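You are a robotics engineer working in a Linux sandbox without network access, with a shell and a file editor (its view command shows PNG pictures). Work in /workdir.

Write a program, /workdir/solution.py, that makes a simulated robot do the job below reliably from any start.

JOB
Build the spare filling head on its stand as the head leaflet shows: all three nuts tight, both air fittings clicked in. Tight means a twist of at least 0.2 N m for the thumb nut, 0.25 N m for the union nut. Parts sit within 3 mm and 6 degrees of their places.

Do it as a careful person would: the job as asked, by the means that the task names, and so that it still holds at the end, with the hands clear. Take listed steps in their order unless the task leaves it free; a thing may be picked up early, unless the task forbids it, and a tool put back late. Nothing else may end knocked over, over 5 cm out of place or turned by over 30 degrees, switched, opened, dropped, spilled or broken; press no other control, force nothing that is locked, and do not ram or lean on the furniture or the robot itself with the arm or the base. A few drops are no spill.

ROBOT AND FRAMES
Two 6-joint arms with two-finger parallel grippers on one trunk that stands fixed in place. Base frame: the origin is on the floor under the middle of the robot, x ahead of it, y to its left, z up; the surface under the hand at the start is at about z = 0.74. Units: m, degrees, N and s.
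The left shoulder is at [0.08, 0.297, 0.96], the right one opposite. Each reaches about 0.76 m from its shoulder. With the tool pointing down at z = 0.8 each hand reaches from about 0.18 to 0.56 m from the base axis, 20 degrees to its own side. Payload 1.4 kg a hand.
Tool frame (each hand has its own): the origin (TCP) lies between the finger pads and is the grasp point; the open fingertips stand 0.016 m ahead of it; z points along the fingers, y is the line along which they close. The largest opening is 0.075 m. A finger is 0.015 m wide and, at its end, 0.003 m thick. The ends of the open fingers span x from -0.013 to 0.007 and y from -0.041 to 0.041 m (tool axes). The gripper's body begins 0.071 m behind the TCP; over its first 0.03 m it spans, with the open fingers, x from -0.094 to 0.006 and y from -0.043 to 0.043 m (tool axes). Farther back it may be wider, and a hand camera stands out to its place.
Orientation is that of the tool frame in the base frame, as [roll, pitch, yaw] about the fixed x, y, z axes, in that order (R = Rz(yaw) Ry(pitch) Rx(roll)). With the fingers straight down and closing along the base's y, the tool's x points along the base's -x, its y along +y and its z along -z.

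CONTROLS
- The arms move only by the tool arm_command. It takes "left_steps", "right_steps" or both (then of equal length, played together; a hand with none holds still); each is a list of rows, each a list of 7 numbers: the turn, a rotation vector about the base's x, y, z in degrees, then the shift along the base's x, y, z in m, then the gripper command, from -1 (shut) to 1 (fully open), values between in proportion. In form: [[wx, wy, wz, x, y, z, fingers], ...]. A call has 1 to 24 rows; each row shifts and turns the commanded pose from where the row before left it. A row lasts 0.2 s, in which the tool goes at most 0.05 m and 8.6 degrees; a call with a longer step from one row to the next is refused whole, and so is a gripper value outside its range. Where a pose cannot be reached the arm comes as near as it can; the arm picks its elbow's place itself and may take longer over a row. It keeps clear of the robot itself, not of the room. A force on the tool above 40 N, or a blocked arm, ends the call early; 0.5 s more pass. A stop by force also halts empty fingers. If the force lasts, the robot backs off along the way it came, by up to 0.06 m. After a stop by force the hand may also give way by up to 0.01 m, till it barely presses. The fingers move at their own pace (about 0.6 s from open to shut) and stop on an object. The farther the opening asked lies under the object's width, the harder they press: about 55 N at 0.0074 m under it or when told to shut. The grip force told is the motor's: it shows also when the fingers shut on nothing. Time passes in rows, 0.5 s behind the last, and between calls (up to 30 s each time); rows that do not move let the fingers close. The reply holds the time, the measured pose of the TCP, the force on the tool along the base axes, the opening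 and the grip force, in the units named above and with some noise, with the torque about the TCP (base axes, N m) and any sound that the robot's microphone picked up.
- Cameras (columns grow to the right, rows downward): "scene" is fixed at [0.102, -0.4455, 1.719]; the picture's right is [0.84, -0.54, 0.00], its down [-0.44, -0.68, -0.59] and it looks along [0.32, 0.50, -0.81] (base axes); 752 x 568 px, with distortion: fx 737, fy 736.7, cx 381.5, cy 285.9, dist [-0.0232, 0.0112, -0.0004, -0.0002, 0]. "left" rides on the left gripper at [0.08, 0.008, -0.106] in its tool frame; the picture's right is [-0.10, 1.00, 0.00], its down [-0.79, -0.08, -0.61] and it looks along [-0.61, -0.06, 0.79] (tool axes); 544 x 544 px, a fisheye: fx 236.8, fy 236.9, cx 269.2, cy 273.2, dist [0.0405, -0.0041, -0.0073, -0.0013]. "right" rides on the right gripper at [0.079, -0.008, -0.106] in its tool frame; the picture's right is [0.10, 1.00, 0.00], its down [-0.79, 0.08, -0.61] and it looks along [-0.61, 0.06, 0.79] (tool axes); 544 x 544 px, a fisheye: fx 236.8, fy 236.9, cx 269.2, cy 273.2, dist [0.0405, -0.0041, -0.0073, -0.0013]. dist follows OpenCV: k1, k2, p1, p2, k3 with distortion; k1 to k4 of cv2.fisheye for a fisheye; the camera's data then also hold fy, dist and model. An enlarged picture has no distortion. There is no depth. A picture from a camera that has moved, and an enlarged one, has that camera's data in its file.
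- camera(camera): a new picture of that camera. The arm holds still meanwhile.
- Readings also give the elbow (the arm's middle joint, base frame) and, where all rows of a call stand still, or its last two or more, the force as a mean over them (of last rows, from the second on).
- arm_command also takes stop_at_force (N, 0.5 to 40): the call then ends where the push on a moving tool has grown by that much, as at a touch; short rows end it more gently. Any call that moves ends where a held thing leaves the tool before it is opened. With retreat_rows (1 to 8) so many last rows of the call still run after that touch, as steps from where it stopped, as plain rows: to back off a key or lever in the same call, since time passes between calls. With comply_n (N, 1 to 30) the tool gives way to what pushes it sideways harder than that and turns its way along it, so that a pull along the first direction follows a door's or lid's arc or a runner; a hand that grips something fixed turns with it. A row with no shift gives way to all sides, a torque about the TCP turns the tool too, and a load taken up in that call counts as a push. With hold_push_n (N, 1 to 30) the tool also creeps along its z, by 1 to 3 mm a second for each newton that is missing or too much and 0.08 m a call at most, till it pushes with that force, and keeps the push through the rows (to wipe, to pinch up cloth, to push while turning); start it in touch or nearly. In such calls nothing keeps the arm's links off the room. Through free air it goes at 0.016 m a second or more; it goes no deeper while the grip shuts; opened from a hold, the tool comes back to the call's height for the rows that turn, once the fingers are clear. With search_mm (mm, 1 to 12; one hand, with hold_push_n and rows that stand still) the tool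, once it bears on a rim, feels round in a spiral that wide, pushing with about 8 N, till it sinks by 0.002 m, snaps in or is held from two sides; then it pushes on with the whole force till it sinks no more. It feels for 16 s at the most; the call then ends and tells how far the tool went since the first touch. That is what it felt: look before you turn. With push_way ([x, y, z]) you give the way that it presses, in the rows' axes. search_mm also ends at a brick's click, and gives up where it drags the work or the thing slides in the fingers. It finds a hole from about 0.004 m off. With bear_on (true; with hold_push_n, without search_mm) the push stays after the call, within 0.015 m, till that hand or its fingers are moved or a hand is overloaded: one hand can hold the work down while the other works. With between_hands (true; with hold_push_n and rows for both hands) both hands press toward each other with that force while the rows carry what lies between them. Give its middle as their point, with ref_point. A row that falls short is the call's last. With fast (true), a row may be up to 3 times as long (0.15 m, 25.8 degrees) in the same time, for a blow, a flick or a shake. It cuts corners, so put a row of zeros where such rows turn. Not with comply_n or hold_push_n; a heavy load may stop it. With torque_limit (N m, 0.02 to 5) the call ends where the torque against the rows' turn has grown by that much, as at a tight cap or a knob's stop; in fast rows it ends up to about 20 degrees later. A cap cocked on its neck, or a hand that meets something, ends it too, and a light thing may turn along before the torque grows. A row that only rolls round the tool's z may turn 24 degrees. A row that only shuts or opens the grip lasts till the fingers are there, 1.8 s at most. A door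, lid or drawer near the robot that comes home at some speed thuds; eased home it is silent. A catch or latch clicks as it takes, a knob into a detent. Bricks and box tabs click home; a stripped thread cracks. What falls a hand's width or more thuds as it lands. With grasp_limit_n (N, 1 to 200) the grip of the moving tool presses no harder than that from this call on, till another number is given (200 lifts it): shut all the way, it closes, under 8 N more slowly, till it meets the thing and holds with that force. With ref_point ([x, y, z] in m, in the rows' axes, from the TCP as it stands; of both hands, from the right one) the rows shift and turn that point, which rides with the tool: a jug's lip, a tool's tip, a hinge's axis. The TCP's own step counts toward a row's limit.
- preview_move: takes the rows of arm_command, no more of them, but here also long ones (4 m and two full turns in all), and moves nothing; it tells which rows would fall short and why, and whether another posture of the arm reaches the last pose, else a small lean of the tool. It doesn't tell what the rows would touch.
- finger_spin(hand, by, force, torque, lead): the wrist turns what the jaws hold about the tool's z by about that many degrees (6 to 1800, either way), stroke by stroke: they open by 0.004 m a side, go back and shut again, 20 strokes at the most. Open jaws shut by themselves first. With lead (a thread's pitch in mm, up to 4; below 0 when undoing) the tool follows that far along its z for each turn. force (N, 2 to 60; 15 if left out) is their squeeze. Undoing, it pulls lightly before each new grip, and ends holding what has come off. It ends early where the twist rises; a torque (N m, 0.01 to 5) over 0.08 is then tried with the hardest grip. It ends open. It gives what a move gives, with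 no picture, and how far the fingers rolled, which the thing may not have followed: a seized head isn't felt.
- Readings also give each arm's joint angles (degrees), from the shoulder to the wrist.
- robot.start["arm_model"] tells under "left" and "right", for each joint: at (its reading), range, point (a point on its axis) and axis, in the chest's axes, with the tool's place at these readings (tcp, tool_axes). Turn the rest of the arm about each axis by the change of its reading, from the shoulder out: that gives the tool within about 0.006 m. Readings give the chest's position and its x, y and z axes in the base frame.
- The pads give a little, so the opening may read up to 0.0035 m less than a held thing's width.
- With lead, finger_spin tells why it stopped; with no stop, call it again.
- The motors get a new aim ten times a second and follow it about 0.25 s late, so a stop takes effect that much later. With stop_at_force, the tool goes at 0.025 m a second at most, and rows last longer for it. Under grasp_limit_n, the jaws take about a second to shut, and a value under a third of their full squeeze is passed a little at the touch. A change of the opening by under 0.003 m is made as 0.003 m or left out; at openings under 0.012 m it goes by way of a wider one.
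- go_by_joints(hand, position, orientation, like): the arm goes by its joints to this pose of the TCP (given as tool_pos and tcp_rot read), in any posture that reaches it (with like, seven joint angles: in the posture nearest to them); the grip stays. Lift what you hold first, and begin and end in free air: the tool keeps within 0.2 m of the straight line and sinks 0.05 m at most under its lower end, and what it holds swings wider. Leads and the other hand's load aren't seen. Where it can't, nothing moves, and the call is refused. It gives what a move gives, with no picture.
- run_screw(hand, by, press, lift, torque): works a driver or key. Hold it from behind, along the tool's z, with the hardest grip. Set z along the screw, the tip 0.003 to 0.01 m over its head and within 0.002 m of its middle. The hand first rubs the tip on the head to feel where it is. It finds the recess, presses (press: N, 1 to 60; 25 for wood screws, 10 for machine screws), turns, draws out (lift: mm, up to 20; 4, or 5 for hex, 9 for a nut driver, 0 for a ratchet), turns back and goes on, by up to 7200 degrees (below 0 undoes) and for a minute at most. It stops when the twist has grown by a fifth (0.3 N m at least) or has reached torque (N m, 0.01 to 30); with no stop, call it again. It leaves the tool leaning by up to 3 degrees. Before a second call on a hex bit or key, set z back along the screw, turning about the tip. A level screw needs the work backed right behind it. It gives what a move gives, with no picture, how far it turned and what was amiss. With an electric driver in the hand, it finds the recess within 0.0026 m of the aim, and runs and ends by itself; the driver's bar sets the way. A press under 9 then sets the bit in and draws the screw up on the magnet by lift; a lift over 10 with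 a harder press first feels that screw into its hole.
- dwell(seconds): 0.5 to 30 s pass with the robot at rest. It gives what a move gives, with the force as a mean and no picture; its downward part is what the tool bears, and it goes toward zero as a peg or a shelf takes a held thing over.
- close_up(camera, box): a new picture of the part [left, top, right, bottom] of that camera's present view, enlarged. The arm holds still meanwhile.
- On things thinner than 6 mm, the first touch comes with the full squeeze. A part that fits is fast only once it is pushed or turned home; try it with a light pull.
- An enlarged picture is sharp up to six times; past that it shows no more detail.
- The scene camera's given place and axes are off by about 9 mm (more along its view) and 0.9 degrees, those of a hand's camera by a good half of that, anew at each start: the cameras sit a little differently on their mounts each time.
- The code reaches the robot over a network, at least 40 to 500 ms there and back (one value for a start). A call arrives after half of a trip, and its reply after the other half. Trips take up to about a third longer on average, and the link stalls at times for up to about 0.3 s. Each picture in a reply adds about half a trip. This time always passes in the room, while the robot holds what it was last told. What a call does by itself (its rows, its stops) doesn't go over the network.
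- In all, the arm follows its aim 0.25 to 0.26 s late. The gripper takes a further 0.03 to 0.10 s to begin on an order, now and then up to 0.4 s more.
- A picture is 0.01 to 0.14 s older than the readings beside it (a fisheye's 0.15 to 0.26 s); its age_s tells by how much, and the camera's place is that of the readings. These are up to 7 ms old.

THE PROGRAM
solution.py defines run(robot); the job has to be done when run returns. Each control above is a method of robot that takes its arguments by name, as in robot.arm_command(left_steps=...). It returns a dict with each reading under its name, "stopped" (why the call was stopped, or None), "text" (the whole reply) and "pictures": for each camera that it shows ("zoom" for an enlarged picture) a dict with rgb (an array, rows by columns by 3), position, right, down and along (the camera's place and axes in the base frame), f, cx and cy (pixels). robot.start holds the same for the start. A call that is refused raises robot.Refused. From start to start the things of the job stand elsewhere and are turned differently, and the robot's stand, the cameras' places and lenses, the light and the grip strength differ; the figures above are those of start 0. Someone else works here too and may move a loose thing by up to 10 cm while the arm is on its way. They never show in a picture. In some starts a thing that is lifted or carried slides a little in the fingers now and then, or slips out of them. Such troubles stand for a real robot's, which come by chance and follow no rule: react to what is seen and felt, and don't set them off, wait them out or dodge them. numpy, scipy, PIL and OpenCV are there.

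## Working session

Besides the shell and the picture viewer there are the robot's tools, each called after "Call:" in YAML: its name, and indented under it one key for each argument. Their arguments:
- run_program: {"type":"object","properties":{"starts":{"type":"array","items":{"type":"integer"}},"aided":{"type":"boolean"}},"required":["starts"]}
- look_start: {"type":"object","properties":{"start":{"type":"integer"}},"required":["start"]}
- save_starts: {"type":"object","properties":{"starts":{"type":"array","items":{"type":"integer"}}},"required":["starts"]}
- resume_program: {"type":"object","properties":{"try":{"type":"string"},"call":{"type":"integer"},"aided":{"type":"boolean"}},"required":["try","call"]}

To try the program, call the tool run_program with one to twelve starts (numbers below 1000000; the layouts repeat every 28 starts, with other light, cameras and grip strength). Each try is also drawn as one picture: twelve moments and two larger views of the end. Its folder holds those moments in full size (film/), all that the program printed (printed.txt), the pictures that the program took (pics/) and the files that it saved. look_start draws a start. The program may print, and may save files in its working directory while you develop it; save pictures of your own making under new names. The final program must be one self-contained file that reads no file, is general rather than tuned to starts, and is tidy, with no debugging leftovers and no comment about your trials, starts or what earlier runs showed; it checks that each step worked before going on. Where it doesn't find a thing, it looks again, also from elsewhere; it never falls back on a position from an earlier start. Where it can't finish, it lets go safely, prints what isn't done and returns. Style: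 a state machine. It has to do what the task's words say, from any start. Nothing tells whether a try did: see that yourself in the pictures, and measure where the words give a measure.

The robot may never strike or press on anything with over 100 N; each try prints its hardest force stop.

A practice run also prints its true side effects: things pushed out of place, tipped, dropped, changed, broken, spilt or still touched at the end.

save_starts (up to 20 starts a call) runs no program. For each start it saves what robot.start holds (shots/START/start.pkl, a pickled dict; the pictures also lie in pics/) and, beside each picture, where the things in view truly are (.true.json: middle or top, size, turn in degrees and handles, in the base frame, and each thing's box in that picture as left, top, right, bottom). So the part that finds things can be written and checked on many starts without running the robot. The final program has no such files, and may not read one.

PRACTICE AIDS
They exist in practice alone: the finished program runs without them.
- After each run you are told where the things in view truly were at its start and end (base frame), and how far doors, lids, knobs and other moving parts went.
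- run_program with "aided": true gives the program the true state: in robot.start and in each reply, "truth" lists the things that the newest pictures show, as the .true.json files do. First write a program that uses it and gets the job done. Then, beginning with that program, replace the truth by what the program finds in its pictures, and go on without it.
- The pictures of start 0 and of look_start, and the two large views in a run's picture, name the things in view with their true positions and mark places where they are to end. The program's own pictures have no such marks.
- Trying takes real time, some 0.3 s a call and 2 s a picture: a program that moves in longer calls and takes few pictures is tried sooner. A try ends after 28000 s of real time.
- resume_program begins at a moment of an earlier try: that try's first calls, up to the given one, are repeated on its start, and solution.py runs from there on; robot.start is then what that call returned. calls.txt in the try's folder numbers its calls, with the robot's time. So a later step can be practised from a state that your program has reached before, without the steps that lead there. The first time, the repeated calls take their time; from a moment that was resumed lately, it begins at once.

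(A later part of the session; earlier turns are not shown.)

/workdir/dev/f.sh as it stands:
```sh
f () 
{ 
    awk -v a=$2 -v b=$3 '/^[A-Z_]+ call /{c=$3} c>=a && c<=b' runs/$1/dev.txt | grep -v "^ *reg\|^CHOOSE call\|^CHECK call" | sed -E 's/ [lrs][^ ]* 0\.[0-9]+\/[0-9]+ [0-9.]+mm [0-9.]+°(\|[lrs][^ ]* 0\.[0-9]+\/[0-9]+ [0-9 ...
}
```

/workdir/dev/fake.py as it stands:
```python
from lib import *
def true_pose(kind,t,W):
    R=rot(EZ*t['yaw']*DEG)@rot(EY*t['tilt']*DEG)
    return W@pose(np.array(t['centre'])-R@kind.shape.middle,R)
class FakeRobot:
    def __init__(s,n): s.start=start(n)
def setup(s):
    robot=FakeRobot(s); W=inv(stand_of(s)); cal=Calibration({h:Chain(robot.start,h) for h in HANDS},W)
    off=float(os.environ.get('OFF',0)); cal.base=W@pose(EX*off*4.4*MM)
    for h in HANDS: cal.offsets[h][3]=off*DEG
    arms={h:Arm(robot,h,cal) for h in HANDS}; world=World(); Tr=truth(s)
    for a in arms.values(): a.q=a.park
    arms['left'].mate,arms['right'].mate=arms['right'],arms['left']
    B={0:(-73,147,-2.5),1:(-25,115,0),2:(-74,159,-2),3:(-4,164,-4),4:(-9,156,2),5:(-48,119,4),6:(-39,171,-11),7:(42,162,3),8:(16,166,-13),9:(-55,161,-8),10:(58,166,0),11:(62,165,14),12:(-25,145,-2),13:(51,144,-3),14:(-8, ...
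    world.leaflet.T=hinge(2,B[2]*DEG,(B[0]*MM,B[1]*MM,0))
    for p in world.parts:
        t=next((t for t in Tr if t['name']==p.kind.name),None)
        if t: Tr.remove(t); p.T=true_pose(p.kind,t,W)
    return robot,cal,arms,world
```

```bash
cd /workdir; cat src/i_find.py; . dev/f.sh; f 045_start59 400 570 | tail -30
```

```text
# --------------------------------------------------------------------------
# Finding the loose parts, however they lie
# --------------------------------------------------------------------------

class Chart:
    """The views from one place, projected from there onto the table's plane."""
    STEP, CORNER, SIZE = 1.25 * MM, (-560 * MM, -320 * MM), (976, 592)

    def __init__(self, views, bodies):
        self.eye = views[0].eye.astype(np.float32)
        points = self.points()
        self.cover, self.paint = np.zeros(points.shape[:2], np.float32), np.zeros(points.shape[:2], np.uint8)
        self.add([*bodies, *views[0].screens])
        tone, detail = None, np.zeros(points.shape[:2], np.float32)
        for view in views:
            pixels = view.pixels(points).astype(np.float32)
            down, right = np.gradient(pixels, axis=(0, 1))
            fine = np.sqrt(abs(right[..., 0] * down[..., 1] - right[..., 1] * down[..., 0]))
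            fine *= view.lens.covers(pixels, 4)
            layer = sample(view.tone, cv2.resize(pixels, self.SIZE))
            tone, better = layer if tone is None else tone, fine > detail
            if better.any():
                layer += np.median((tone[::2, ::2] - layer[::2, ::2])[better][::7], 0)
                cv2.copyTo(layer, cv2.resize(better.astype(np.uint8), self.SIZE), tone)
            detail = np.maximum(detail, fine)
        self.weight = np.clip(cv2.erode(detail, np.ones((3, 3))) - 0.7, 0, 1)
        bare = (self.paint == BEIGE) & (self.weight > 0)
        self.codes = PALETTE.codes(tone - np.median(tone[::2, ::2][bare | ~bare.any()], 0))
        self.edges = [cv2.GaussianBlur(edge_field(tone, shrink), (0, 0), 0.6) for shrink in (1, 2)]

    def points(self):
        """The table's points under every second pixel."""
        xs, ys = (low + (np.arange(0, size, 2) + 0.5) * self.STEP for low, size in zip(self.CORNER, self.SIZE))
        return np.stack([*np.meshgrid(xs, ys), np.zeros((len(ys), len(xs)))], -1)

    def add(self, bodies):
        """Notes what these bodies hide, and the paint that they show."""
        rays = unit(self.points() - self.eye)
        depth, paint, _ = (found.reshape(self.cover.shape) for found in cast(bodies, self.eye, rays.reshape(-1, 3)))
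        height = self.eye[2] + depth * rays[..., 2]
        first = height > self.cover - 0.1 * MM
        self.cover[first], self.paint[first] = height[first], paint[first]

    def locate(self, x, y, z):
        """For some points: their pixels, their indices in the whole and the halved chart, and how well they show."""
        stretch = self.eye[2] / np.maximum(self.eye[2] - z, 0.02)
        pixels = [np.clip((eye - low + (along - eye) * stretch) / self.STEP, 0, size - 1)
                  for along, eye, low, size in zip((x, y), self.eye, self.CORNER, self.SIZE)]
        columns, rows = ((along + 0.5).astype(np.int32) for along in pixels)
        cells = (rows >> 1) * self.cover.shape[1] + (columns >> 1)
        uncovered = self.cover.take(cells) < z + 3 * MM
        return pixels, rows * self.SIZE[0] + columns, cells, self.weight.take(cells) * uncovered

    def paints_agree(self, points, paints):
        _, spots, cells, weight = self.locate(*points)
        return PALETTE.evidence(self.codes.take(spots), paints, self.paint.take(cells)), weight

    def edges_agree(self, points, along, rough):
        pixels, _, _, weight = self.locate(*points)
        x, y = (along[k] * (points[2] - self.eye[2]) - (points[k] - self.eye[k]) * along[2] for k in (0, 1))
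        field = cv2.remap(self.edges[rough], *[(p + 0.5) / (1 + rough) - 0.5 for p in pixels], cv2.INTER_LINEAR)
        return (field[..., 0] * (y * y - x * x) - field[..., 1] * 2 * x * y) / (x * x + y * y + 1e-12), weight


class Template:
    """Edge and paint samples of a kind of part, as seen from all round."""
    COUNT = 64

    def __init__(self, kind):
        self.kind, shape = kind, kind.shape
        share = (np.arange(120 if kind.folds else 18) + 0.5) / (120 if kind.folds else 18)
        polar, turn = (np.arccos(1 - 2 * share), np.arange(120) * 2.39996) if kind.folds else (share * math.pi, 0)
        self.looks = np.stack([np.sin(polar) * np.cos(turn), np.sin(polar) * np.sin(turn), np.cos(polar)], 1)
        edges, spots, paints = [], [], []
        for look in self.looks:
            eye = shape.middle + 0.45 * look
            rows = shape.edges(eye, shape.radius / 12)
            rows = rows[in_sight(rows[:, :3], eye, [Body(shape, pose())])]
            length = np.linalg.norm(np.cross(rows[:, 3:], look), axis=1).cumsum()
            edges.append(rows[np.searchsorted(length, np.linspace(0, length[-1], self.COUNT, endpoint=False))].T)
            rays = unit(RANDOM.uniform(shape.low, shape.high, (12 * self.COUNT, 3)) - eye)
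            depth, paint = shape.cast(eye, rays)
            met = np.resize(np.flatnonzero(np.isfinite(depth)), self.COUNT)
            spots.append((eye + rays[met] * depth[met, None]).T)
            paints.append(paint[met])
        self.edges, self.spots, self.paints = np.float32(edges), np.float32(spots), np.array(paints)
        telling = np.where(np.isin(self.paints, (STEEL, DARK)), 1, 3)
        self.paint = np.bincount(self.paints.ravel(), telling.ravel()).argmax()

    def agreement(self, chart, poses, rough):
        """For each pose, the sums of how well edges and paints agree with a chart, and of their weights."""
        some = slice(None, None, 3 if rough else 1)
        look = np.einsum("pij,pi->pj", poses[:, :3, :3], chart.eye - poses[:, :3, 3]) - self.kind.shape.middle
        if not self.kind.folds:
            poses = poses @ hinge(2, np.arctan2(look[:, 1], look[:, 0]))
            look[:, 0] = np.hypot(look[:, 0], look[:, 1])
        nearest = (look @ self.looks.T).argmax(1)
        R, shift, rows = np.float32(poses[:, :3, :3]), np.float32(poses[:, :3, 3:]), self.edges[nearest, :, some]
        points, along, spots = (np.ascontiguousarray(array.swapaxes(0, 1)) for array in (
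            R @ rows[:, :3] + shift, R @ rows[:, 3:], R @ self.spots[nearest, :, some] + shift))
        edge, edge_weight = chart.edges_agree(points, along, rough)
        paint, paint_weight = chart.paints_agree(spots, self.paints[nearest, some])
        return np.stack([edge * edge_weight, paint * paint_weight, edge_weight, paint_weight]).mean(2)

    def marks(self, charts, poses, rough=False):
        """For each pose: how well edges agree, how well paints agree, and in how many charts' worth it shows."""
        sums, middles = np.zeros((4, len(poses))), apply_each(poses, self.kind.shape.middle[None])[:, 0]
        weights = np.array([chart.weight.take(chart.locate(*middles.T)[2]) for chart in charts])
        for chart, weight in zip(charts, weights):
            near = np.flatnonzero(weight > 0.2)
            for batch in np.array_split(near, 1 + len(near) // 1000) if len(near) else ():
                sums[:, batch] += self.agreement(chart, poses[batch], rough)
        return np.vstack([sums[:2] / (0.8 * sums[2:] + 0.17 * weights.sum(0) + 0.25), sums[2]])

    def scores(self, charts, poses, rough=False):
        return np.array([1, 0.4, 0]) @ self.marks(charts, poses, rough)


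class Finder:
    """Searches charts for the parts whose places are unknown."""
    SURE, LIKELY, LEAST = 0.62, 0.5, 0.38

    def __init__(self, world):
        self.world, self.template = world, functools.cache(Template)
        self.charts, self.refuted, self.former = [], [], []

    def chart(self, views):
        self.charts.append(Chart(views, [self.world.surroundings, self.world.leaflet, *self.world.fixed()]))

    def levels(self, cells):
        """Heights of the known surfaces over some cells: under the carrier plate's level, and on it."""
        eye = EZ * 100
        rays = unit(cells - eye)
        for floor, roof in ((-MM, 0.05), (0.095, 0.105)):
            bodies = [body for body in self.world.bodies() if body.shape in SHELVES and body.middle[2] < roof]
            height = eye[2] + cast(bodies, eye, rays.reshape(-1, 3))[0].reshape(rays.shape[:-1]) * rays[..., 2]
            yield np.where((floor < height) & (height < roof), height, -1)

    def places(self, step, paint, height, around):
        """Points on the known surfaces near which the charts show this paint at this height."""
        cells, places = self.world.grid(step), []
        for level in self.levels(cells):
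            points, shown, seen = cells + EZ * level[..., None], 0, 0
            for chart in self.charts:
                evidence, weight = chart.paints_agree(np.moveaxis(points + EZ * height, -1, 0), paint)
                shown, seen = shown + weight * (evidence > 0.15), seen + weight
            near = ndimage.maximum_filter(shown > 0.45 * seen + 0.1, 1 + 2 * int(around / step))
            places.append(points[near & (level > -1)])
        return np.vstack(places)

    def seeds(self, kind, rest):
        """The most promising poses of a kind of part that rests in this way, from a coarse grid."""
        step, upright, template = max(3 * MM, kind.shape.radius / 14), abs(rest[2, 2]) > 0.99, self.template(kind)
        size, poses, scores = np.ptp(apply(rest, kind.points), axis=0), [], []
        places = self.places(step, template.paint, 0.8 * size[2], size[:2].min() / (2 if upright else 4))
        period = 360 / (kind.folds or 360) if upright else 360
        for turn in np.arange(0, period, 15 if kind.shape.radius < 0.1 else 10):
            tried = np.tile(hinge(2, turn * DEG) @ rest, (len(places), 1, 1))
            tried[:, :3, 3] += places
            score = template.scores(self.charts, tried, True)
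            best = np.argsort(-score)[:60]
            poses, scores = poses + list(tried[best]), scores + list(score[best])
        poses, scores, chosen = np.reshape(poses, (-1, 4, 4)), np.array(scores), []
        while len(chosen) < 16 and np.isfinite(scores).any():
            chosen.append(scores.argmax())
            scores[kind.apart(poses, poses[chosen[-1]]) < 2.5 * step] = -np.inf
        return poses[chosen]

    def climb(self, kind, poses, size, free):
        """Improves poses by random steps of about this size: along the table, or in all ways if free."""
        template, count = self.template(kind), 16
        scale = np.array([1, 1, 0.6 * free, *np.array([free, free, 1]) * 1.3 / kind.shape.radius])
        for share in np.geomspace(size, 0.4 * MM, 14 if free else 9):
            steps = RANDOM.normal(size=(len(poses) * count, 6)) * scale * share
            steps[::count] = 0
            tried = np.repeat(poses, count, 0)
            middles = apply_each(tried, kind.shape.middle[None])[:, 0] + steps[:, :3]
            tried[:, :3, :3] = Rotation.from_rotvec(steps[:, 3:]).as_matrix() @ tried[:, :3, :3]
            tried[:, :3, 3] = middles - tried[:, :3, :3] @ kind.shape.middle
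            if free:
                tried[:, 2, 3] = np.maximum(tried[:, 2, 3], -(tried[:, 2, :3] @ kind.points.T).min(1))
            scores = template.scores(self.charts, tried).reshape(-1, count)
            poses = tried[np.arange(len(poses)) * count + scores.argmax(1)]
        order = np.argsort(-scores.max(1))
        return poses[order], scores.max(1)[order]

    def best(self, kind, seeds):
        """The pose near these seeds that agrees best with the charts and is not within anything, and its score."""
        if not len(seeds):
            return None, 0
        poses, scores = self.climb(kind, seeds, max(2.5 * MM, kind.shape.radius / 14), False)
        leaning, gains = self.climb(kind, poses[:8], 2.5 * MM, True)
        poses, scores = np.concatenate([poses, leaning]), np.concatenate([scores, gains - 0.06])

        def near(hints):
            return sum(kind.apart(poses, T) < 8 * MM for hinted, T in hints if hinted is kind)

        scores[poses[:, 2, 2] < -0.9] *= 0.9
        scores += np.clip(0.45 - scores, 0, 0.2) * near(self.former) - 0.08 * near(self.refuted)
        scores -= near([(twin.kind, twin.T) for twin in self.world.loose()])
        for index in np.argsort(-scores):
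            points = apply(poses[index], kind.points)
            if clearance(points[None], np.zeros(len(points)), self.world.bodies(), MM)[0] > -3 * MM:
                return poses[index], scores[index]
        return None, 0

    def accept(self, part, T):
        part.T = T
        for chart in self.charts:
            chart.add([part])

    def search(self):
        """Places the missing parts, the plain cases and the large parts first."""
        parts = sorted(self.world.parts, key=lambda part: -part.shape.radius)
        for thorough, part in itertools.product((False, True), parts):
            kind, upset = part.kind, any(twin.handled for twin in parts if twin.kind is part.kind)
            if part.T is None and (thorough or not (upset or kind.click or self.template(kind).paint == STEEL)):
                seeds = [*self.seeds(kind, kind.rests[0]), *[T for hinted, T in self.former if hinted is kind]]
                T, score = self.best(kind, np.array(seeds))
                if thorough and (upset or score < self.LIKELY):
                    seeds += [T for rest in kind.rests[1:] for T in self.seeds(kind, rest)]
                    T, score = self.best(kind, np.array(seeds))
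                if score > (self.LEAST if thorough else self.SURE):
                    self.accept(part, T)

    def gone(self, views):
        """The loose parts whose places these views show well, and empty."""
        self.charts, gone = [], []
        for view in views:
            self.chart([view])
        charts = self.charts
        for part in self.world.loose():
            points, others = apply(part.T, part.kind.points), [p for p in self.world.loose() if p is not part]
            self.charts = [chart for chart in charts if chart.locate(*points.T)[3].mean() > 0.45
                           and in_sight(points, chart.eye, others).mean() > 0.8]
            if self.charts and self.climb(part.kind, part.T[None], 2 * MM, False)[1][0] < 0.1:
                gone.append(part)
        self.charts = []
        return gone
   stroke l 0.08 17/17 M 0.08 
   fingers [0.05] 48.1 0.0
   fingers [ 0.   35.69] 25.0 31.6
   stroke l 0.07 17/17 M 0.07 
   fingers [0.05] 47.9 0.0
   fingers [ 0.   35.69] 25.1 31.1
   stroke l 0.10 17/17 M 0.1 
   fingers [0.05] 48.1 0.1
   fingers [ 0.   35.69] 25.0 31.1
   stroke l 0.09 17/17 M 0.09 
   fingers [0.05] 48.1 0.0
   fingers [ 0.   35.69] 24.9 32.0
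   stroke l 0.33 17/17 M 0.33 
   fingers [0.05] 47.9 0.0
   fingers [ 0.   58.77] 24.9 55.3
   stroke l 0.34 5/5 M 0.34 
   fingers [0.05] 47.9 0.1
   fingers [ 0.   58.77] 24.9 55.0
   stroke l 0.35 5/5 M 0.35 
   fingers [0.05] 47.9 0.0
  checked #35 thumb nut sup 0.70 0.91/346 off [ 0.05 -0.34 -0.19] [ 0.39  0.78 -0.  ] 
REACH call 508 t 881.4 cpu 159 thumb nut left final cost 3.0 tilt 40
REACH: the cap gripper has been moved
RECOVER call 511 t 895.6 cpu 160
SURVEY call 514 t 913.1 cpu 160
  found 9 liner 88 [-281, 180, 51] | gripper 69 [-167, 63, 40] | cylinder 75 [204, 79, 24] | gasket 96 [290, -160, 10] | eye 77 [-146, -139, 23] | body 60 [385, 76, 39] | stem 56 [42, 102, 49] | nut 64 [182, -13, 17] | spring 63 [
CHOOSE: no way to take the thumb nut
RECOVER call 570 t 965.7 cpu 238
SURVEY call 570 t 965.7 cpu 238
  found 9 liner 86 [-281, 179, 51] | gripper 70 [-167, 63, 40] | cylinder 75 [204, 79, 24] | gasket 95 [290, -160, 10] | eye 79 [-146, -139, 23] | body 63 [385, 77, 39] | stem 57 [41, 101, 49] | nut 63 [182, -13, 17] | spring 62 [
```

```bash
cd /workdir; . dev/f.sh; f 045_start56 1310 1605 260 | grep -v "^   fingers"
```

```text
  checked #116 black air fitting sup 0.60 0.81/185 off [0. 0. 0.] [-0. -0.  0.] 
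REACH call 1312 t 2545.8 cpu 309 blue air fitting right final cost 2.2 tilt 55
  eye_on #117 True sup 0.61 0.91/299 [-0.62 -0.1  -4.62] [-0.15  0.28  0.92] 
GRASP call 1317 t 2556.2 cpu 310
   settle right False [ 1.96 -1.67 -3.8 ] -> [ 0.63 -1.75 -3.3 ] [-0.37 -1.13  0.63] 10.1s
  eye_on #118 True sup 0.63 0.88/486 [-0.7  -0.79  2.26] [-0.17  0.31  0.23] 
   settle right True [-0.09 -2.52 -1.09] -> [-0.22 -0.26 -1.11] [-0.09 -0.47  0.59] 2.9s
CARRY call 1332 t 2578.4 cpu 310
INSERT call 1334 t 2587.3 cpu 311
  measure #119 sup 0.43 0.49/291 moved [-7.05  2.57  0.21] [ 3.65  9.11 -0.15] off [-10.77   2.97  16.02] [2.65 9.79 0.  ] 
   settle right True [0.02 0.8  0.96] -> [0.25 0.25 0.34] [0.15 0.08 0.01] 7.1s
  measure #120 sup 0.38 0.47/275 moved [-1.2   1.68 -1.3 ] [ 0.94  0.81 -0.  ] off [-1.85  1.91 12.36] [0.78 0.73 0.  ] 
   settle right True [ 1.63 -1.65  1.63] -> [ 0.16 -0.1  -0.57] [-0.23 -0.56 -0.18] 7.7s
  measure #121 sup 0.44 0.53/290 moved [-0.63  0.81  0.2 ] [ 5.04  4.09 -0.06] off [-2.11  2.53 14.88] [ 5.28  4.66 -0.  ] 
   settle right True [ 1.9  -2.29 -0.89] -> [-0.19  0.34  0.14] [0.03 0.15 0.06] 10.1s
  measure #122 sup 0.47 0.58/246 moved [ 0.65  1.65 -0.37] [ 3.01  2.76 -0.01] off [-0.12  2.37 13.52] [2.98 2.61 0.  ] 
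   settle right False [-0.1  -2.12  0.47] -> [-0.1   0.41  6.23] [0.38 0.25 0.06] 15.2s
  measure #123 sup 0.45 0.58/251 moved [ 0.6  -0.35  0.31] [-1.75 -3.4  -0.01] off [ 1.41 -0.98  8.11] [-2.13 -3.65  0.  ] 
   settle right False [0.13 0.97 5.8 ] -> [0.13 0.97 5.8 ] [ 0.62  0.48 -0.07] 0.0s
  measure #124 sup 0.46 0.60/228 moved [ 0.1   0.56 -1.02] [ 2.88  3.21 -0.02] off [-1.15  0.66  7.19] [2.26 2.73 0.  ] 
   settle right False [-3.1   3.55 -0.36] -> [-3.78  4.56  7.13] [0.88 0.74 0.07] 2.8s
  measure #125 sup 0.54 0.69/225 moved [-0.49  0.39  1.8 ] [ 1.45  1.62 -0.01] off [ 2.6  -3.48  8.65] [ 0.57  0.88 -0.  ] 
   press [1] [0.] F [2.1, 1.0, 10.1] off [ 2.33 -3.2   8.25] [ 0.61  0.92 -0.  ] 
   press [3] [0.6] F [-2.9, -1.6, 5.5] off [ 0.28 -0.85  7.69] [ 0.88  1.29 -0.  ] 
   press [5] [1.6] F [3.0, 2.8, 8.1] off [ 7.8  -9.56  9.2 ] [-0.48 -0.02 -0.  ] 
   settle right False [-10.78  10.97   3.94] -> [-8.51 10.74  8.47] [ 0.88  0.74 -0.19] 4.6s
  measure #126 sup 0.51 0.66/222 moved [-1.19 -0.24  3.24] [-2.13 -3.5   0.03] off [  8.02 -11.27   8.82] [-3.01 -4.24 -0.  ] 
   !! 1386 {'stopped': 'stopped in row 2 (right hand): the held thing left the tool; the commanded pose is now the measured one', 'heard': 'thud'}
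   settle right False [ 1.1  -1.05  3.26] -> [-2.51  3.46  6.9 ] [ 1.2   0.92 -0.02] 9.0s
  measure #127 sup 0.18 0.09/151 moved [-0.8   2.67  0.3 ] [-1.17  1.06 -0.01] off [ 2.26 -3.16  7.08] [-1.2  -0.92  0.  ] 
INSERT: the blue air fitting is not seen where it should be
RECOVER call 1392 t 2686.3 cpu 324
RELEASE call 1392 t 2686.3 cpu 324
  checked #128 blue air fitting sup 0.23 0.08/339 NOT SEEN
CHECK: the blue air fitting is not seen in its place
RECOVER call 1397 t 2694.0 cpu 326
SURVEY call 1400 t 2710.3 cpu 326
  found 9 fitting 59 [-302, 84, 9][0.34, -0.92, 0.18] MISSING []
REACH call 1456 t 2776.4 cpu 347 blue air fitting left final cost 14.1T tilt 60
  eye_on #129 False sup 0.21 0.35/226 [-0.83  9.12 -4.09] [-1.23 -0.53  8.62] 
REACH: the blue air fitting is not where it seemed to be
RECOVER call 1460 t 2787.3 cpu 348
SURVEY call 1463 t 2805.8 cpu 348
  found 9 fitting 51 [-295, 80, 8][-0.81, 0.59, -0.02] MISSING []
REACH call 1519 t 2871.3 cpu 369 blue air fitting left stage [ 172. -216.    8.] cost 14.8T tilt 29
  eye_on blind
GRASP call 1522 t 2881.5 cpu 370
   settle left True [ 1.07  1.22 -2.8 ] -> [ 0.13  0.08 -0.65] [-0.47  0.03 -0.  ] 8.4s
   settle left True [  0.13   0.08 -12.65] -> [-0.49 -0.57 -1.54] [-0.31  0.2  -0.19] 4.2s
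   settle left True [ 0.16 -0.88 -1.09] -> [ 0.16 -0.88 -1.09] [-0.21 -0.01 -0.1 ] 0.0s
  eye_on blind
   settle left True [ 0.16 -0.88 -1.09] -> [-0.62  0.08  0.18] [-0.24  0.08 -0.09] 6.1s
CARRY call 1539 t 2907.2 cpu 370
SET_DOWN call 1541 t 2915.1 cpu 370
  eye_on #130 True sup 0.62 0.90/303 [-1.65 10.08 -2.85] [ 3.22 -1.24 29.7 ] 
   press [1.5] [] F [-3.6, 1.3, 2.0] off [  22.04 -230.38 -161.04] [-90.65   9.96  -0.  ] 
RELEASE call 1544 t 2923.1 cpu 371
REACH call 1547 t 2927.8 cpu 372 blue air fitting left final cost 2.7 tilt 80
  eye_on #131 True sup 0.58 0.82/317 [-2.59 -1.95  0.51] [ 0.31 -0.05 -1.7 ] 
GRASP call 1551 t 2933.9 cpu 373
   settle left True [1.55 1.69 0.03] -> [0.54 0.92 0.02] [ 0.49  0.05 -0.04] 1.1s
  eye_on #132 True sup 0.74 0.90/443 [0.39 0.41 0.2 ] [ 0.5  -0.07  0.28] 
   settle left True [0.89 1.33 0.28] -> [-0.65  0.27  0.97] [ 0.62  0.08 -0.12] 1.7s
CARRY call 1558 t 2946.3 cpu 374
INSERT call 1560 t 2953.5 cpu 374
  measure #133 sup 0.60 0.70/305 moved [ 1.39 -0.4  -1.12] [-1.81  0.77 -0.1 ] off [ 3.68 -2.41 15.01] [-2.28  0.16 -0.  ] 
   settle left True [-3.54  2.75 -1.02] -> [-0.07  0.35 -0.78] [-0.2   0.19 -0.06] 13.1s
  measure #134 sup 0.62 0.71/283 moved [-0.87  0.44  0.08] [0.14 0.95 0.01] off [-0.91  0.46 14.85] [ 0.34  0.76 -0.  ] 
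   settle left True [ 1.06 -0.12 -0.86] -> [ 0.28  0.11 -0.96] [ 0.07 -0.1  -0.18] 12.2s
  measure #135 sup 0.60 0.66/285 moved [-0.14 -0.05  0.07] [-0.03 -0.02 -0.  ] off [-0.26  0.18 15.01] [-0.1   0.07 -0.  ] 
   press [1] [0.] F [-0.6, 0.3, 1.7] off [-0.74 -0.49  1.17] [-1.52  0.67  0.  ] 
   press [2] [0.] F [-3.4, 0.9, 6.7] off [ 0.37 -0.22 -0.14] [ 0.1  -0.01 -0.  ] 
CLICK call 1589 t 2990.6 cpu 378
   press [12] [0.5] F [-2.2, 0.6, 14.2] off [-0.43 -0.82 -5.43] [-0.19  0.22  0.  ] 
  measure #136 sup 0.58 0.60/124 moved [-0.16 -0.68  0.68] [ 0.45  1.02 -0.01] off [0.14 1.03 0.88] [1.44 0.64 0.  ] 
   !! 1595 {'heard': 'snap'}
   press [19] [0.5] F [-2.4, 1.6, 19.0] off [ -2.39  -4.34 -14.85] [-0.27  1.48 -0.  ] 
RELEASE call 1596 t 3005.5 cpu 379
  checked #137 blue air fitting sup 0.58 0.60/124 off [0. 0. 0.] [ 0. -0. -0.] 
FINISH call 1599 t 3010.2 cpu 380
The filling head is built.
```

```bash
cd /workdir; . dev/f.sh; f 045_start73 1195 1340 260 | grep -v "^   fingers"; cat dev/ov.sh
```

```text
GRASP call 1200 t 2093.3 cpu 285
   settle left False [ 2.46  0.7  -3.89] -> [ 2.35  0.45 -3.74] [ 0.32 -0.65  0.09] 11.8s
  eye_on #118 True sup 0.61 0.87/365 [0.54 0.56 0.73] [-0.03 -0.92  0.28] 
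   settle left False [ 2.89  1.05 -2.88] -> [ 2.71  0.23 -2.89] [ 0.28 -1.4   0.19] 8.1s
CARRY call 1221 t 2121.0 cpu 286
INSERT call 1223 t 2127.9 cpu 286
  measure #119 sup 0.58 0.63/290 moved [-0.74 -4.96 -0.77] [0.19 0.89 0.  ] off [-1.81 -5.29 15.69] [ 0.36  1.46 -0.  ] 
   settle left True [ 2.03  5.54 -1.7 ] -> [0.42 0.08 0.44] [-0.06  0.15  0.33] 12.1s
  measure #120 sup 0.61 0.67/290 moved [ 0.13 -0.1   0.1 ] [-0.05 -0.55  0.  ] off [ 0.08  0.05 13.65] [ 0.01 -0.7   0.  ] 
   press [1] [0.] F [-3.5, 2.5, 3.5] off [-0.39 -0.43  6.01] [-0.7  -0.11 -0.  ] 
   press [2] [0.] F [-3.4, 2.9, 9.5] off [2.95 0.32 5.82] [ 0.69 -0.58  0.  ] 
   press [5] [0.6] F [-3.0, 2.2, 12.4] off [0.4  1.34 4.53] [ 0.23 -0.76  0.  ] 
   press [8] [1.6] F [-5.4, 5.9, 11.3] off [ 2.37 -2.28  3.69] [0.25 0.26 0.  ] 
CLICK call 1243 t 2161.4 cpu 289
   press [12] [0.5] F [-4.1, 3.4, 16.8] off [ 1.68 -0.84  0.88] [ 1.04 -0.39  0.  ] 
  measure #121 sup 0.61 0.68/247 moved [-3.41 -0.1   0.46] [-5.14  4.49  0.08] off [-0.21 -0.44  6.8 ] [-3.3   3.13 -0.  ] 
CLICK: the blue air fitting does not click in
RECOVER call 1247 t 2166.3 cpu 290
CARRY call 1247 t 2166.3 cpu 290
INSERT call 1249 t 2171.9 cpu 290
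  measure #122 sup 0.55 0.55/277 moved [ 0.22  0.15 -0.07] [-0.01 -0.41 -0.  ] off [-0.76  0.65 18.12] [ 0.21 -0.29  0.  ] 
   settle left True [ 0.96 -0.41 -4.13] -> [-0.32 -0.   -1.41] [-0.14  0.1   0.04] 10.2s
  measure #123 sup 0.59 0.62/298 moved [ 0.96 -1.11 -0.34] [ 0.58  0.01 -0.01] off [ 1.48 -0.71 15.06] [ 0.72 -0.09  0.  ] 
   settle left True [-1.26  0.97 -1.08] -> [-0.29 -0.15 -1.25] [-0.85 -0.02 -0.41] 2.5s
  measure #124 sup 0.60 0.61/286 moved [-0.03 -0.08 -0.04] [-0.18 -0.39 -0.01] off [ 0.59  0.28 15.19] [ 0.67 -0.37 -0.  ] 
   press [1] [0.] F [-3.2, 2.8, 3.5] off [ 0.43 -0.69  5.71] [-0.15  0.38 -0.  ] 
   press [2] [0.] F [-3.2, 2.3, 8.0] off [0.37 1.06 5.19] [ 0.3  -1.05  0.  ] 
   press [5] [0.6] F [-6.5, 7.3, 7.7] off [ 2.09 -1.34  4.38] [0.01 0.07 0.  ] 
   press [8] [1.6] F [-4.9, 2.4, 13.6] off [-0.73  0.62  2.19] [ 0.51 -0.61 -0.  ] 
CLICK call 1269 t 2200.8 cpu 294
   press [12] [0.5] F [-4.7, 3.5, 15.2] off [-0.07 -0.16  0.01] [ 1.37 -1.32 -0.  ] 
  measure #125 sup 0.57 0.63/237 moved [-1.09 -0.91  0.95] [-4.07  4.67  0.07] off [-0.13 -0.36  6.77] [-1.87  2.31  0.  ] 
CLICK: the blue air fitting does not click in
RECOVER call 1273 t 2205.8 cpu 295
CARRY call 1273 t 2205.8 cpu 295
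SET_DOWN call 1276 t 2216.2 cpu 296
  eye_on #126 True sup 0.67 0.91/358 [-0.58  2.51 -1.48] [ 0.04  0.59 -0.28] 
   press [1.5] [] F [2.2, -1.0, 7.9] off [-198.3  -198.16 -159.11] [ 2.05 90.05  0.  ] 
RELEASE call 1278 t 2219.2 cpu 296
REACH call 1281 t 2223.1 cpu 298 blue air fitting left final cost 2.9 tilt 55
  eye_on #127 True sup 0.60 0.87/302 [-0.14 -1.67 -0.49] [-0.02 -0.68  0.21] 
GRASP call 1285 t 2227.5 cpu 299
   settle left False [-2.45 -1.83 -3.9 ] -> [-2.48  0.55 -3.78] [ 0.23  0.63 -0.01] 8.0s
  eye_on #128 True sup 0.64 0.90/419 [0.71 0.57 1.5 ] [-0.01 -0.1   0.14] 
   settle left False [-1.77  1.14 -2.27] -> [-1.42  0.02 -2.44] [-0.03  0.27  0.35] 8.0s
CARRY call 1306 t 2251.0 cpu 299
INSERT call 1309 t 2264.7 cpu 300
  measure #129 sup 0.62 0.84/172 moved [ 1.56 -4.98 -1.75] [-3.95 -0.03  0.03] off [ 2.68 -6.74 28.56] [-3.39 -0.67  0.  ] 
   settle left False [-0.03 -1.16  3.88] -> [ 1.5  -0.02  6.83] [ 0.21 -0.27 -0.1 ] 2.0s
  measure #130 sup 0.55 0.79/163 moved [-0.18  0.41  0.  ] [ 0.64 -0.25 -0.01] off [-1.44  0.74  7.16] [0.44 0.03 0.  ] 
   settle left True [ 0.69 -0.09 -1.04] -> [ 0.1   0.05 -1.32] [-0.3  -0.04 -0.22] 6.0s
  measure #131 sup 0.62 0.88/186 moved [-0.88  0.33  0.37] [-0.39 -0.04  0.01] off [-0.63  0.42 15.67] [-0.08  0.    0.  ] 
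   settle left True [ 0.91 -0.22 -1.68] -> [ 0.17 -0.09 -1.72] [ 0.07  0.52 -0.19] 2.4s
  measure #132 sup 0.62 0.87/187 moved [ 0.26  0.05 -0.26] [-0.12  0.11  0.  ] off [ 0.34  0.31 15.44] [-0.2  -0.41  0.  ] 
   press [1] [0.] F [-1.7, 6.5, -0.1] off [-0.7   0.3   0.25] [-1.15  0.95  0.  ] 
CLICK call 1327 t 2284.3 cpu 301
   !! 1328 {'heard': 'snap'}
   press [12] [0.5] F [-0.9, 3.8, 10.4] off [-2.02 -1.23 -4.08] [-1.05  1.45  0.  ] 
RELEASE call 1329 t 2289.1 cpu 301
  checked #133 blue air fitting sup 0.62 0.87/187 off [0. 0. 0.] [-0. -0.  0.] 
FINISH call 1332 t 2293.2 cpu 301
The filling head is built.
#!/bin/bash
# usage: ov.sh RUN n1 n2 ... -> dev/o.png
python - "$@" <<'P'
import sys,cv2,numpy as np
ims=[]
run=None
for a in sys.argv[1:]:
    if '_' in a: run=a
    else: ims.append(cv2.imread('/workdir/runs/%s/ov/%03d.jpg'%(run,int(a))))
rows=[[]]
for im in ims:
    if sum(i.shape[1] for i in rows[-1])+im.shape[1]>1340: rows.append([])
    rows[-1].append(im)
rows=[np.hstack(r) for r in rows]; w=max(r.shape[1] for r in rows)
cv2.imwrite('/workdir/dev/o.png',np.vstack([np.pad(r,((0,0),(0,w-r.shape[1]),(0,0))) for r in rows]))
P
```

```bash
cd /workdir; dev/ov.sh 045_start73 119 120 121 125 132 045_start56 119 122 125 126; grep -n "FITTING\|def fitting" -A6 src/c_models.py | head -50
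```

```text
24:def fitting(spigot, collar, paint):
25-    return Shape(Lathe([(0, 0, STEEL), (spigot - 1, 0), (spigot, 1), (spigot, 9), (collar, 9), (collar, 13.5),
26-                        (collar - 0.7, 13.5, paint), (collar - 0.7, 28.5, STEEL), (collar - 0.6, 31),
27-                        (2, 31, DARK), (2, 20), (0, 20)]))
28-
29-
30-TABLE = Shape(Slab(np.array([[1300, 430], [-428, 430], [-428, -269.5], [1300, -269.5]]), 0, 0, BEIGE))
--
75:BLACK_FITTING = fitting(2.9, 7, BLACK)
76:BLUE_FITTING = fitting(3.9, 8, BLUE)
77-SHELVES = (TABLE, STAND, HOLDER, REST, PLATE, DISH)
```

View /workdir/dev/o.png

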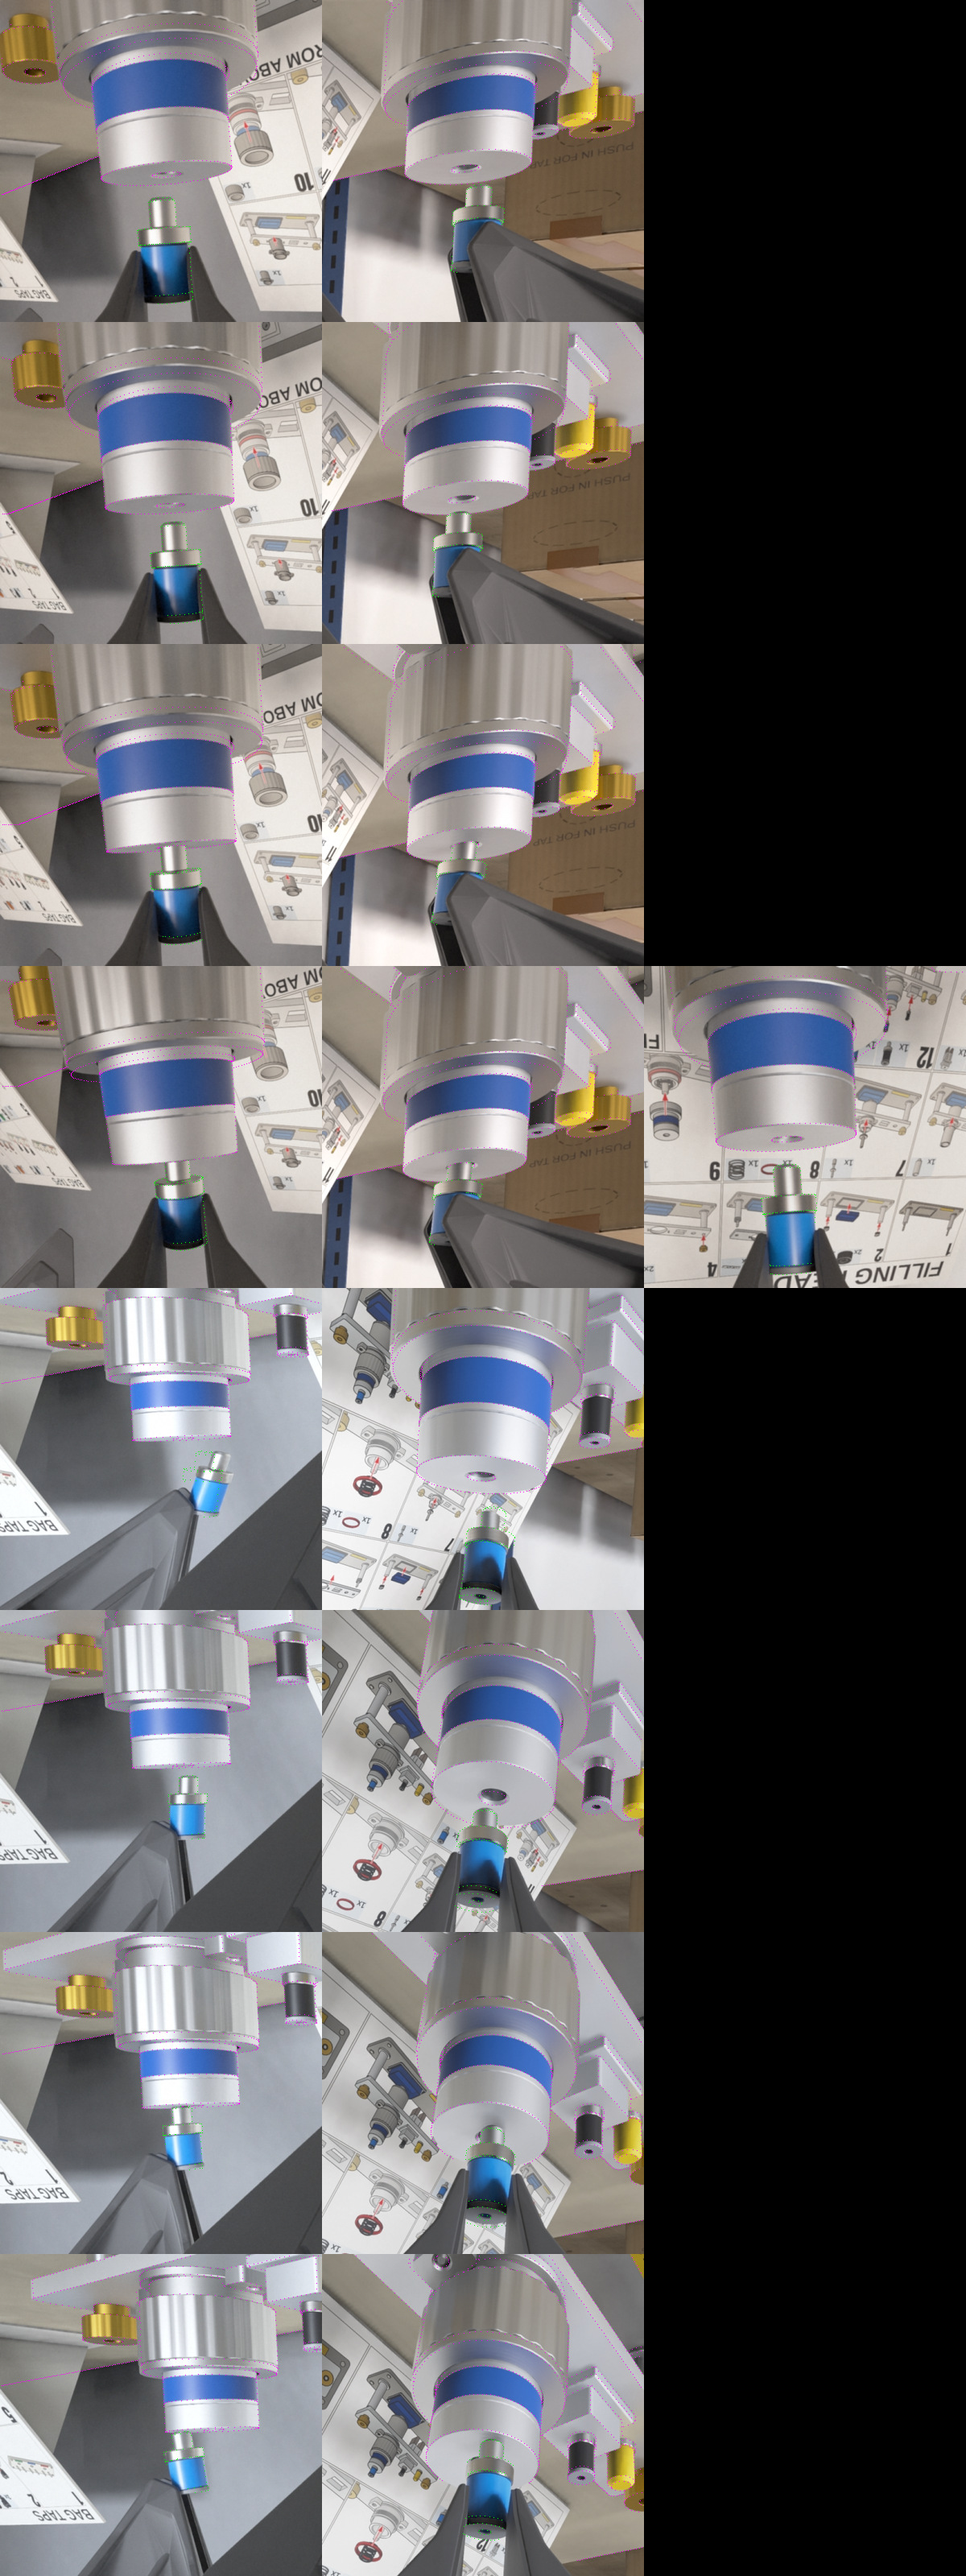

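```bash
cd /workdir; cat dev/lib.py; cat dev/sv.py | head -40; cat dev/spy.py; ls runs/045_start59/pics | sed -n '1,3p'; ls runs/045_start59/pics | wc -l; sed -n '505,513p' runs/045_start59/calls.txt | cut -c1-200
```

```text
import sys,pickle,glob,json,time,os
sys.path[:0]=['/workdir/dev']
for _f in sorted(glob.glob('/workdir/src/*.py')): exec(compile(open(_f).read(),_f,'exec'))
from plot import panel,grid
np.set_printoptions(precision=2,suppress=True,linewidth=220)
def start(s): return pickle.load(open(f'/workdir/shots/{s}/start.pkl','rb'))
def truth(s):
    seen={}
    for c in ('scene','left','right'):
        for t in json.load(open(f'/workdir/shots/{s%28}/pics/000_{c}.true.json'))['things']: seen[(t['name'],tuple(t['centre']))]=t
    return list(seen.values())
def overlay(view,bodies,scale=1,crop=None,others=None,spacing=4,size=None):
    im=view.rgb; o=np.zeros(2)
    if crop is not None:
        px=view.pixels(apply(crop.T,crop.shape.corners)); c=(px.min(0)+px.max(0))/2; r=int((px.max(0)-px.min(0)).max()/2*1.05+4)
        o=np.rint(c-r); im=cv2.warpAffine(im,np.float32([[1,0,-o[0]],[0,1,-o[1]]]),(2*r,2*r))
    if size: scale=size/im.shape[1]
    im=cv2.resize(im,None,fx=scale,fy=scale,interpolation=cv2.INTER_CUBIC)
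    for k,b in enumerate(bodies):
        s=view.edges(b,bodies if others is None else others,spacing)
        if not len(s): continue
        for p in (view.draw(b.T,s)[1]-o+0.5)*scale-0.5:
            x,y=np.rint(p).astype(int)
            if 0<=x<im.shape[1] and 0<=y<im.shape[0]: im[y,x]=[(0,255,0),(255,0,255),(0,255,255),(255,60,0)][k%4]
    return im
__import__('pathlib').Path('/workdir/dev/p.png').unlink(missing_ok=True)
def silhouette(view,bodies,im=None,step=2):
    im=(255*(view.rgb/255)**0.7).astype(np.uint8) if im is None else im
    h,w=view.rgb.shape[:2]; px=np.stack(np.meshgrid(np.arange(0,w,step),np.arange(0,h,step)),-1)
    which=cast(bodies,view.eye,view.rays(px.reshape(-1,2)))[2].reshape(px.shape[:2])
    e=(which!=np.roll(which,1,0))|(which!=np.roll(which,1,1))
    im[px[e][:,1],px[e][:,0]]=(0,255,0); return im
def stand_of(s):
    g=[t for t in truth(s) if 'gasket' in t['name']][0]['centre']; o=np.round((np.array(g[:2])+[.16,.29]-[.015,.02])/.05)*.05+[.015,.02]
    return pose([*o,.74],rot(-EZ*90*DEG))
def load(d):
    out=[]
    with open(f'/workdir/{d}/log.pkl' if not d.startswith('/') else d+'/log.pkl','rb') as f:
        while True:
            try: out.append(pickle.load(f))
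            except Exception: return out
def unpack(p):
    v=View.__new__(View); v.rgb=cv2.imdecode(p['png'],1); v.lens=Lens.__new__(Lens); vars(v.lens).update(p['lens']); v.told,v.T,v.camera,v.screens=p['told'],p['T'],p['camera'],[]
    return v
def unpack_all(item):
    vs=[unpack(p) for p in item[1]]
    for v in vs:
        for h,(q,o,F) in item[2].items(): v.screens+=arm_bodies(F,o,h!=v.camera)
    return vs
cv2.setNumThreads(1)
from fake import *
RUNS={int(d.split('start')[1]):d[9:] for d in sorted(glob.glob('/workdir/runs/019_*'))}
def survey_data(s):
    L=load(RUNS[s]); groups=[unpack_all(x) for x in L if x[0]=='views']
    world=World(); world.leaflet.T=[x for x in L if x[0]=='leaflet'][0][1]
    f=f'/workdir/dev/found/reg{s}.pkl'
    if not os.path.exists(f):
        pickle.dump([inv(Match(g,world.bench,world.bodies(),about=g[0].eye*(g[0].camera!='scene')).fit(np.diag([3*MM]*3+[0.6*DEG]*3),15).M)@g[0].T for g in groups],open(f,'wb'))
    for g,T in zip(groups,pickle.load(open(f,'rb'))):
        for v in g: v.T=T
    return world,groups


# ---- dev instrumentation ----
import pickle, time, os, traceback
np.set_printoptions(precision=2, suppress=True, linewidth=220)
cv2.setNumThreads(1)
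LOG = open('log.pkl', 'wb')
def dump(*item):
    pickle.dump(item, LOG); LOG.flush()
_OUT = open('dev.txt', 'w'); say = print
def print(*a): say(*a, file=_OUT, flush=True)
def slim(reply): return {k: v for k, v in reply.items() if k not in ('truth', 'pictures')}
def spy(cls, name):
    def deco(f):
        orig = getattr(cls, name)
        setattr(cls, name, lambda self, *a, **k: f(orig, self, *a, **k))
    return deco
@spy(Arm, 'send')
def _(orig, self, aims, **k):
    import sys
    q0, aim0 = self.q, self.aim
    try: return orig(self, aims, **k)
    finally: dump('send', sys._getframe(2).f_code.co_name, self.hand, q0, aim0, np.array(aims), self.q, slim(self.reply), self.part and self.part.kind.name, k)
@spy(Arm, 'glide')
def _(orig, self, postures, *a, **k):
    q0 = self.q; d = self.drag.copy()
    orig(self, postures, *a, **k); dump('glide', self.hand, q0, np.array(postures), self.q, d, a, k, self.part and self.part.kind.name)
@spy(Arm, 'nudge')
def _(orig, self, step):
    q0 = self.q; d = self.kick.copy()
    orig(self, step); dump('nudge', self.hand, q0, step, self.q, d, self.part and self.part.kind.name)
@spy(Arm, 'settle')
def _(orig, self, goal, point, *a, **k):
    t0 = self.reply['t']; e0 = apply(goal, point) - apply(self.T, point)
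    ok = orig(self, goal, point, *a, **k)
    print('   settle', self.hand, ok, e0 / MM, '->', (apply(goal, point) - apply(self.T, point)) / MM, gap(self.T, goal)[1] / DEG, '%.1fs' % (self.reply['t'] - t0)); return ok
def pack(v): return dict(png=cv2.imencode('.png', v.rgb)[1], lens=vars(v.lens), told=v.told, T=v.T, camera=v.camera)
000_left.json
000_left.png
000_right.json
3824
505 879.2 s arm_command
506 881.4 s arm_command
507 881.5 s close_up
508 881.9 s close_up
509 895.6 s arm_command
510 895.7 s camera
511 895.8 s camera
512 902.5 s arm_command
513 907.9 s arm_command
```

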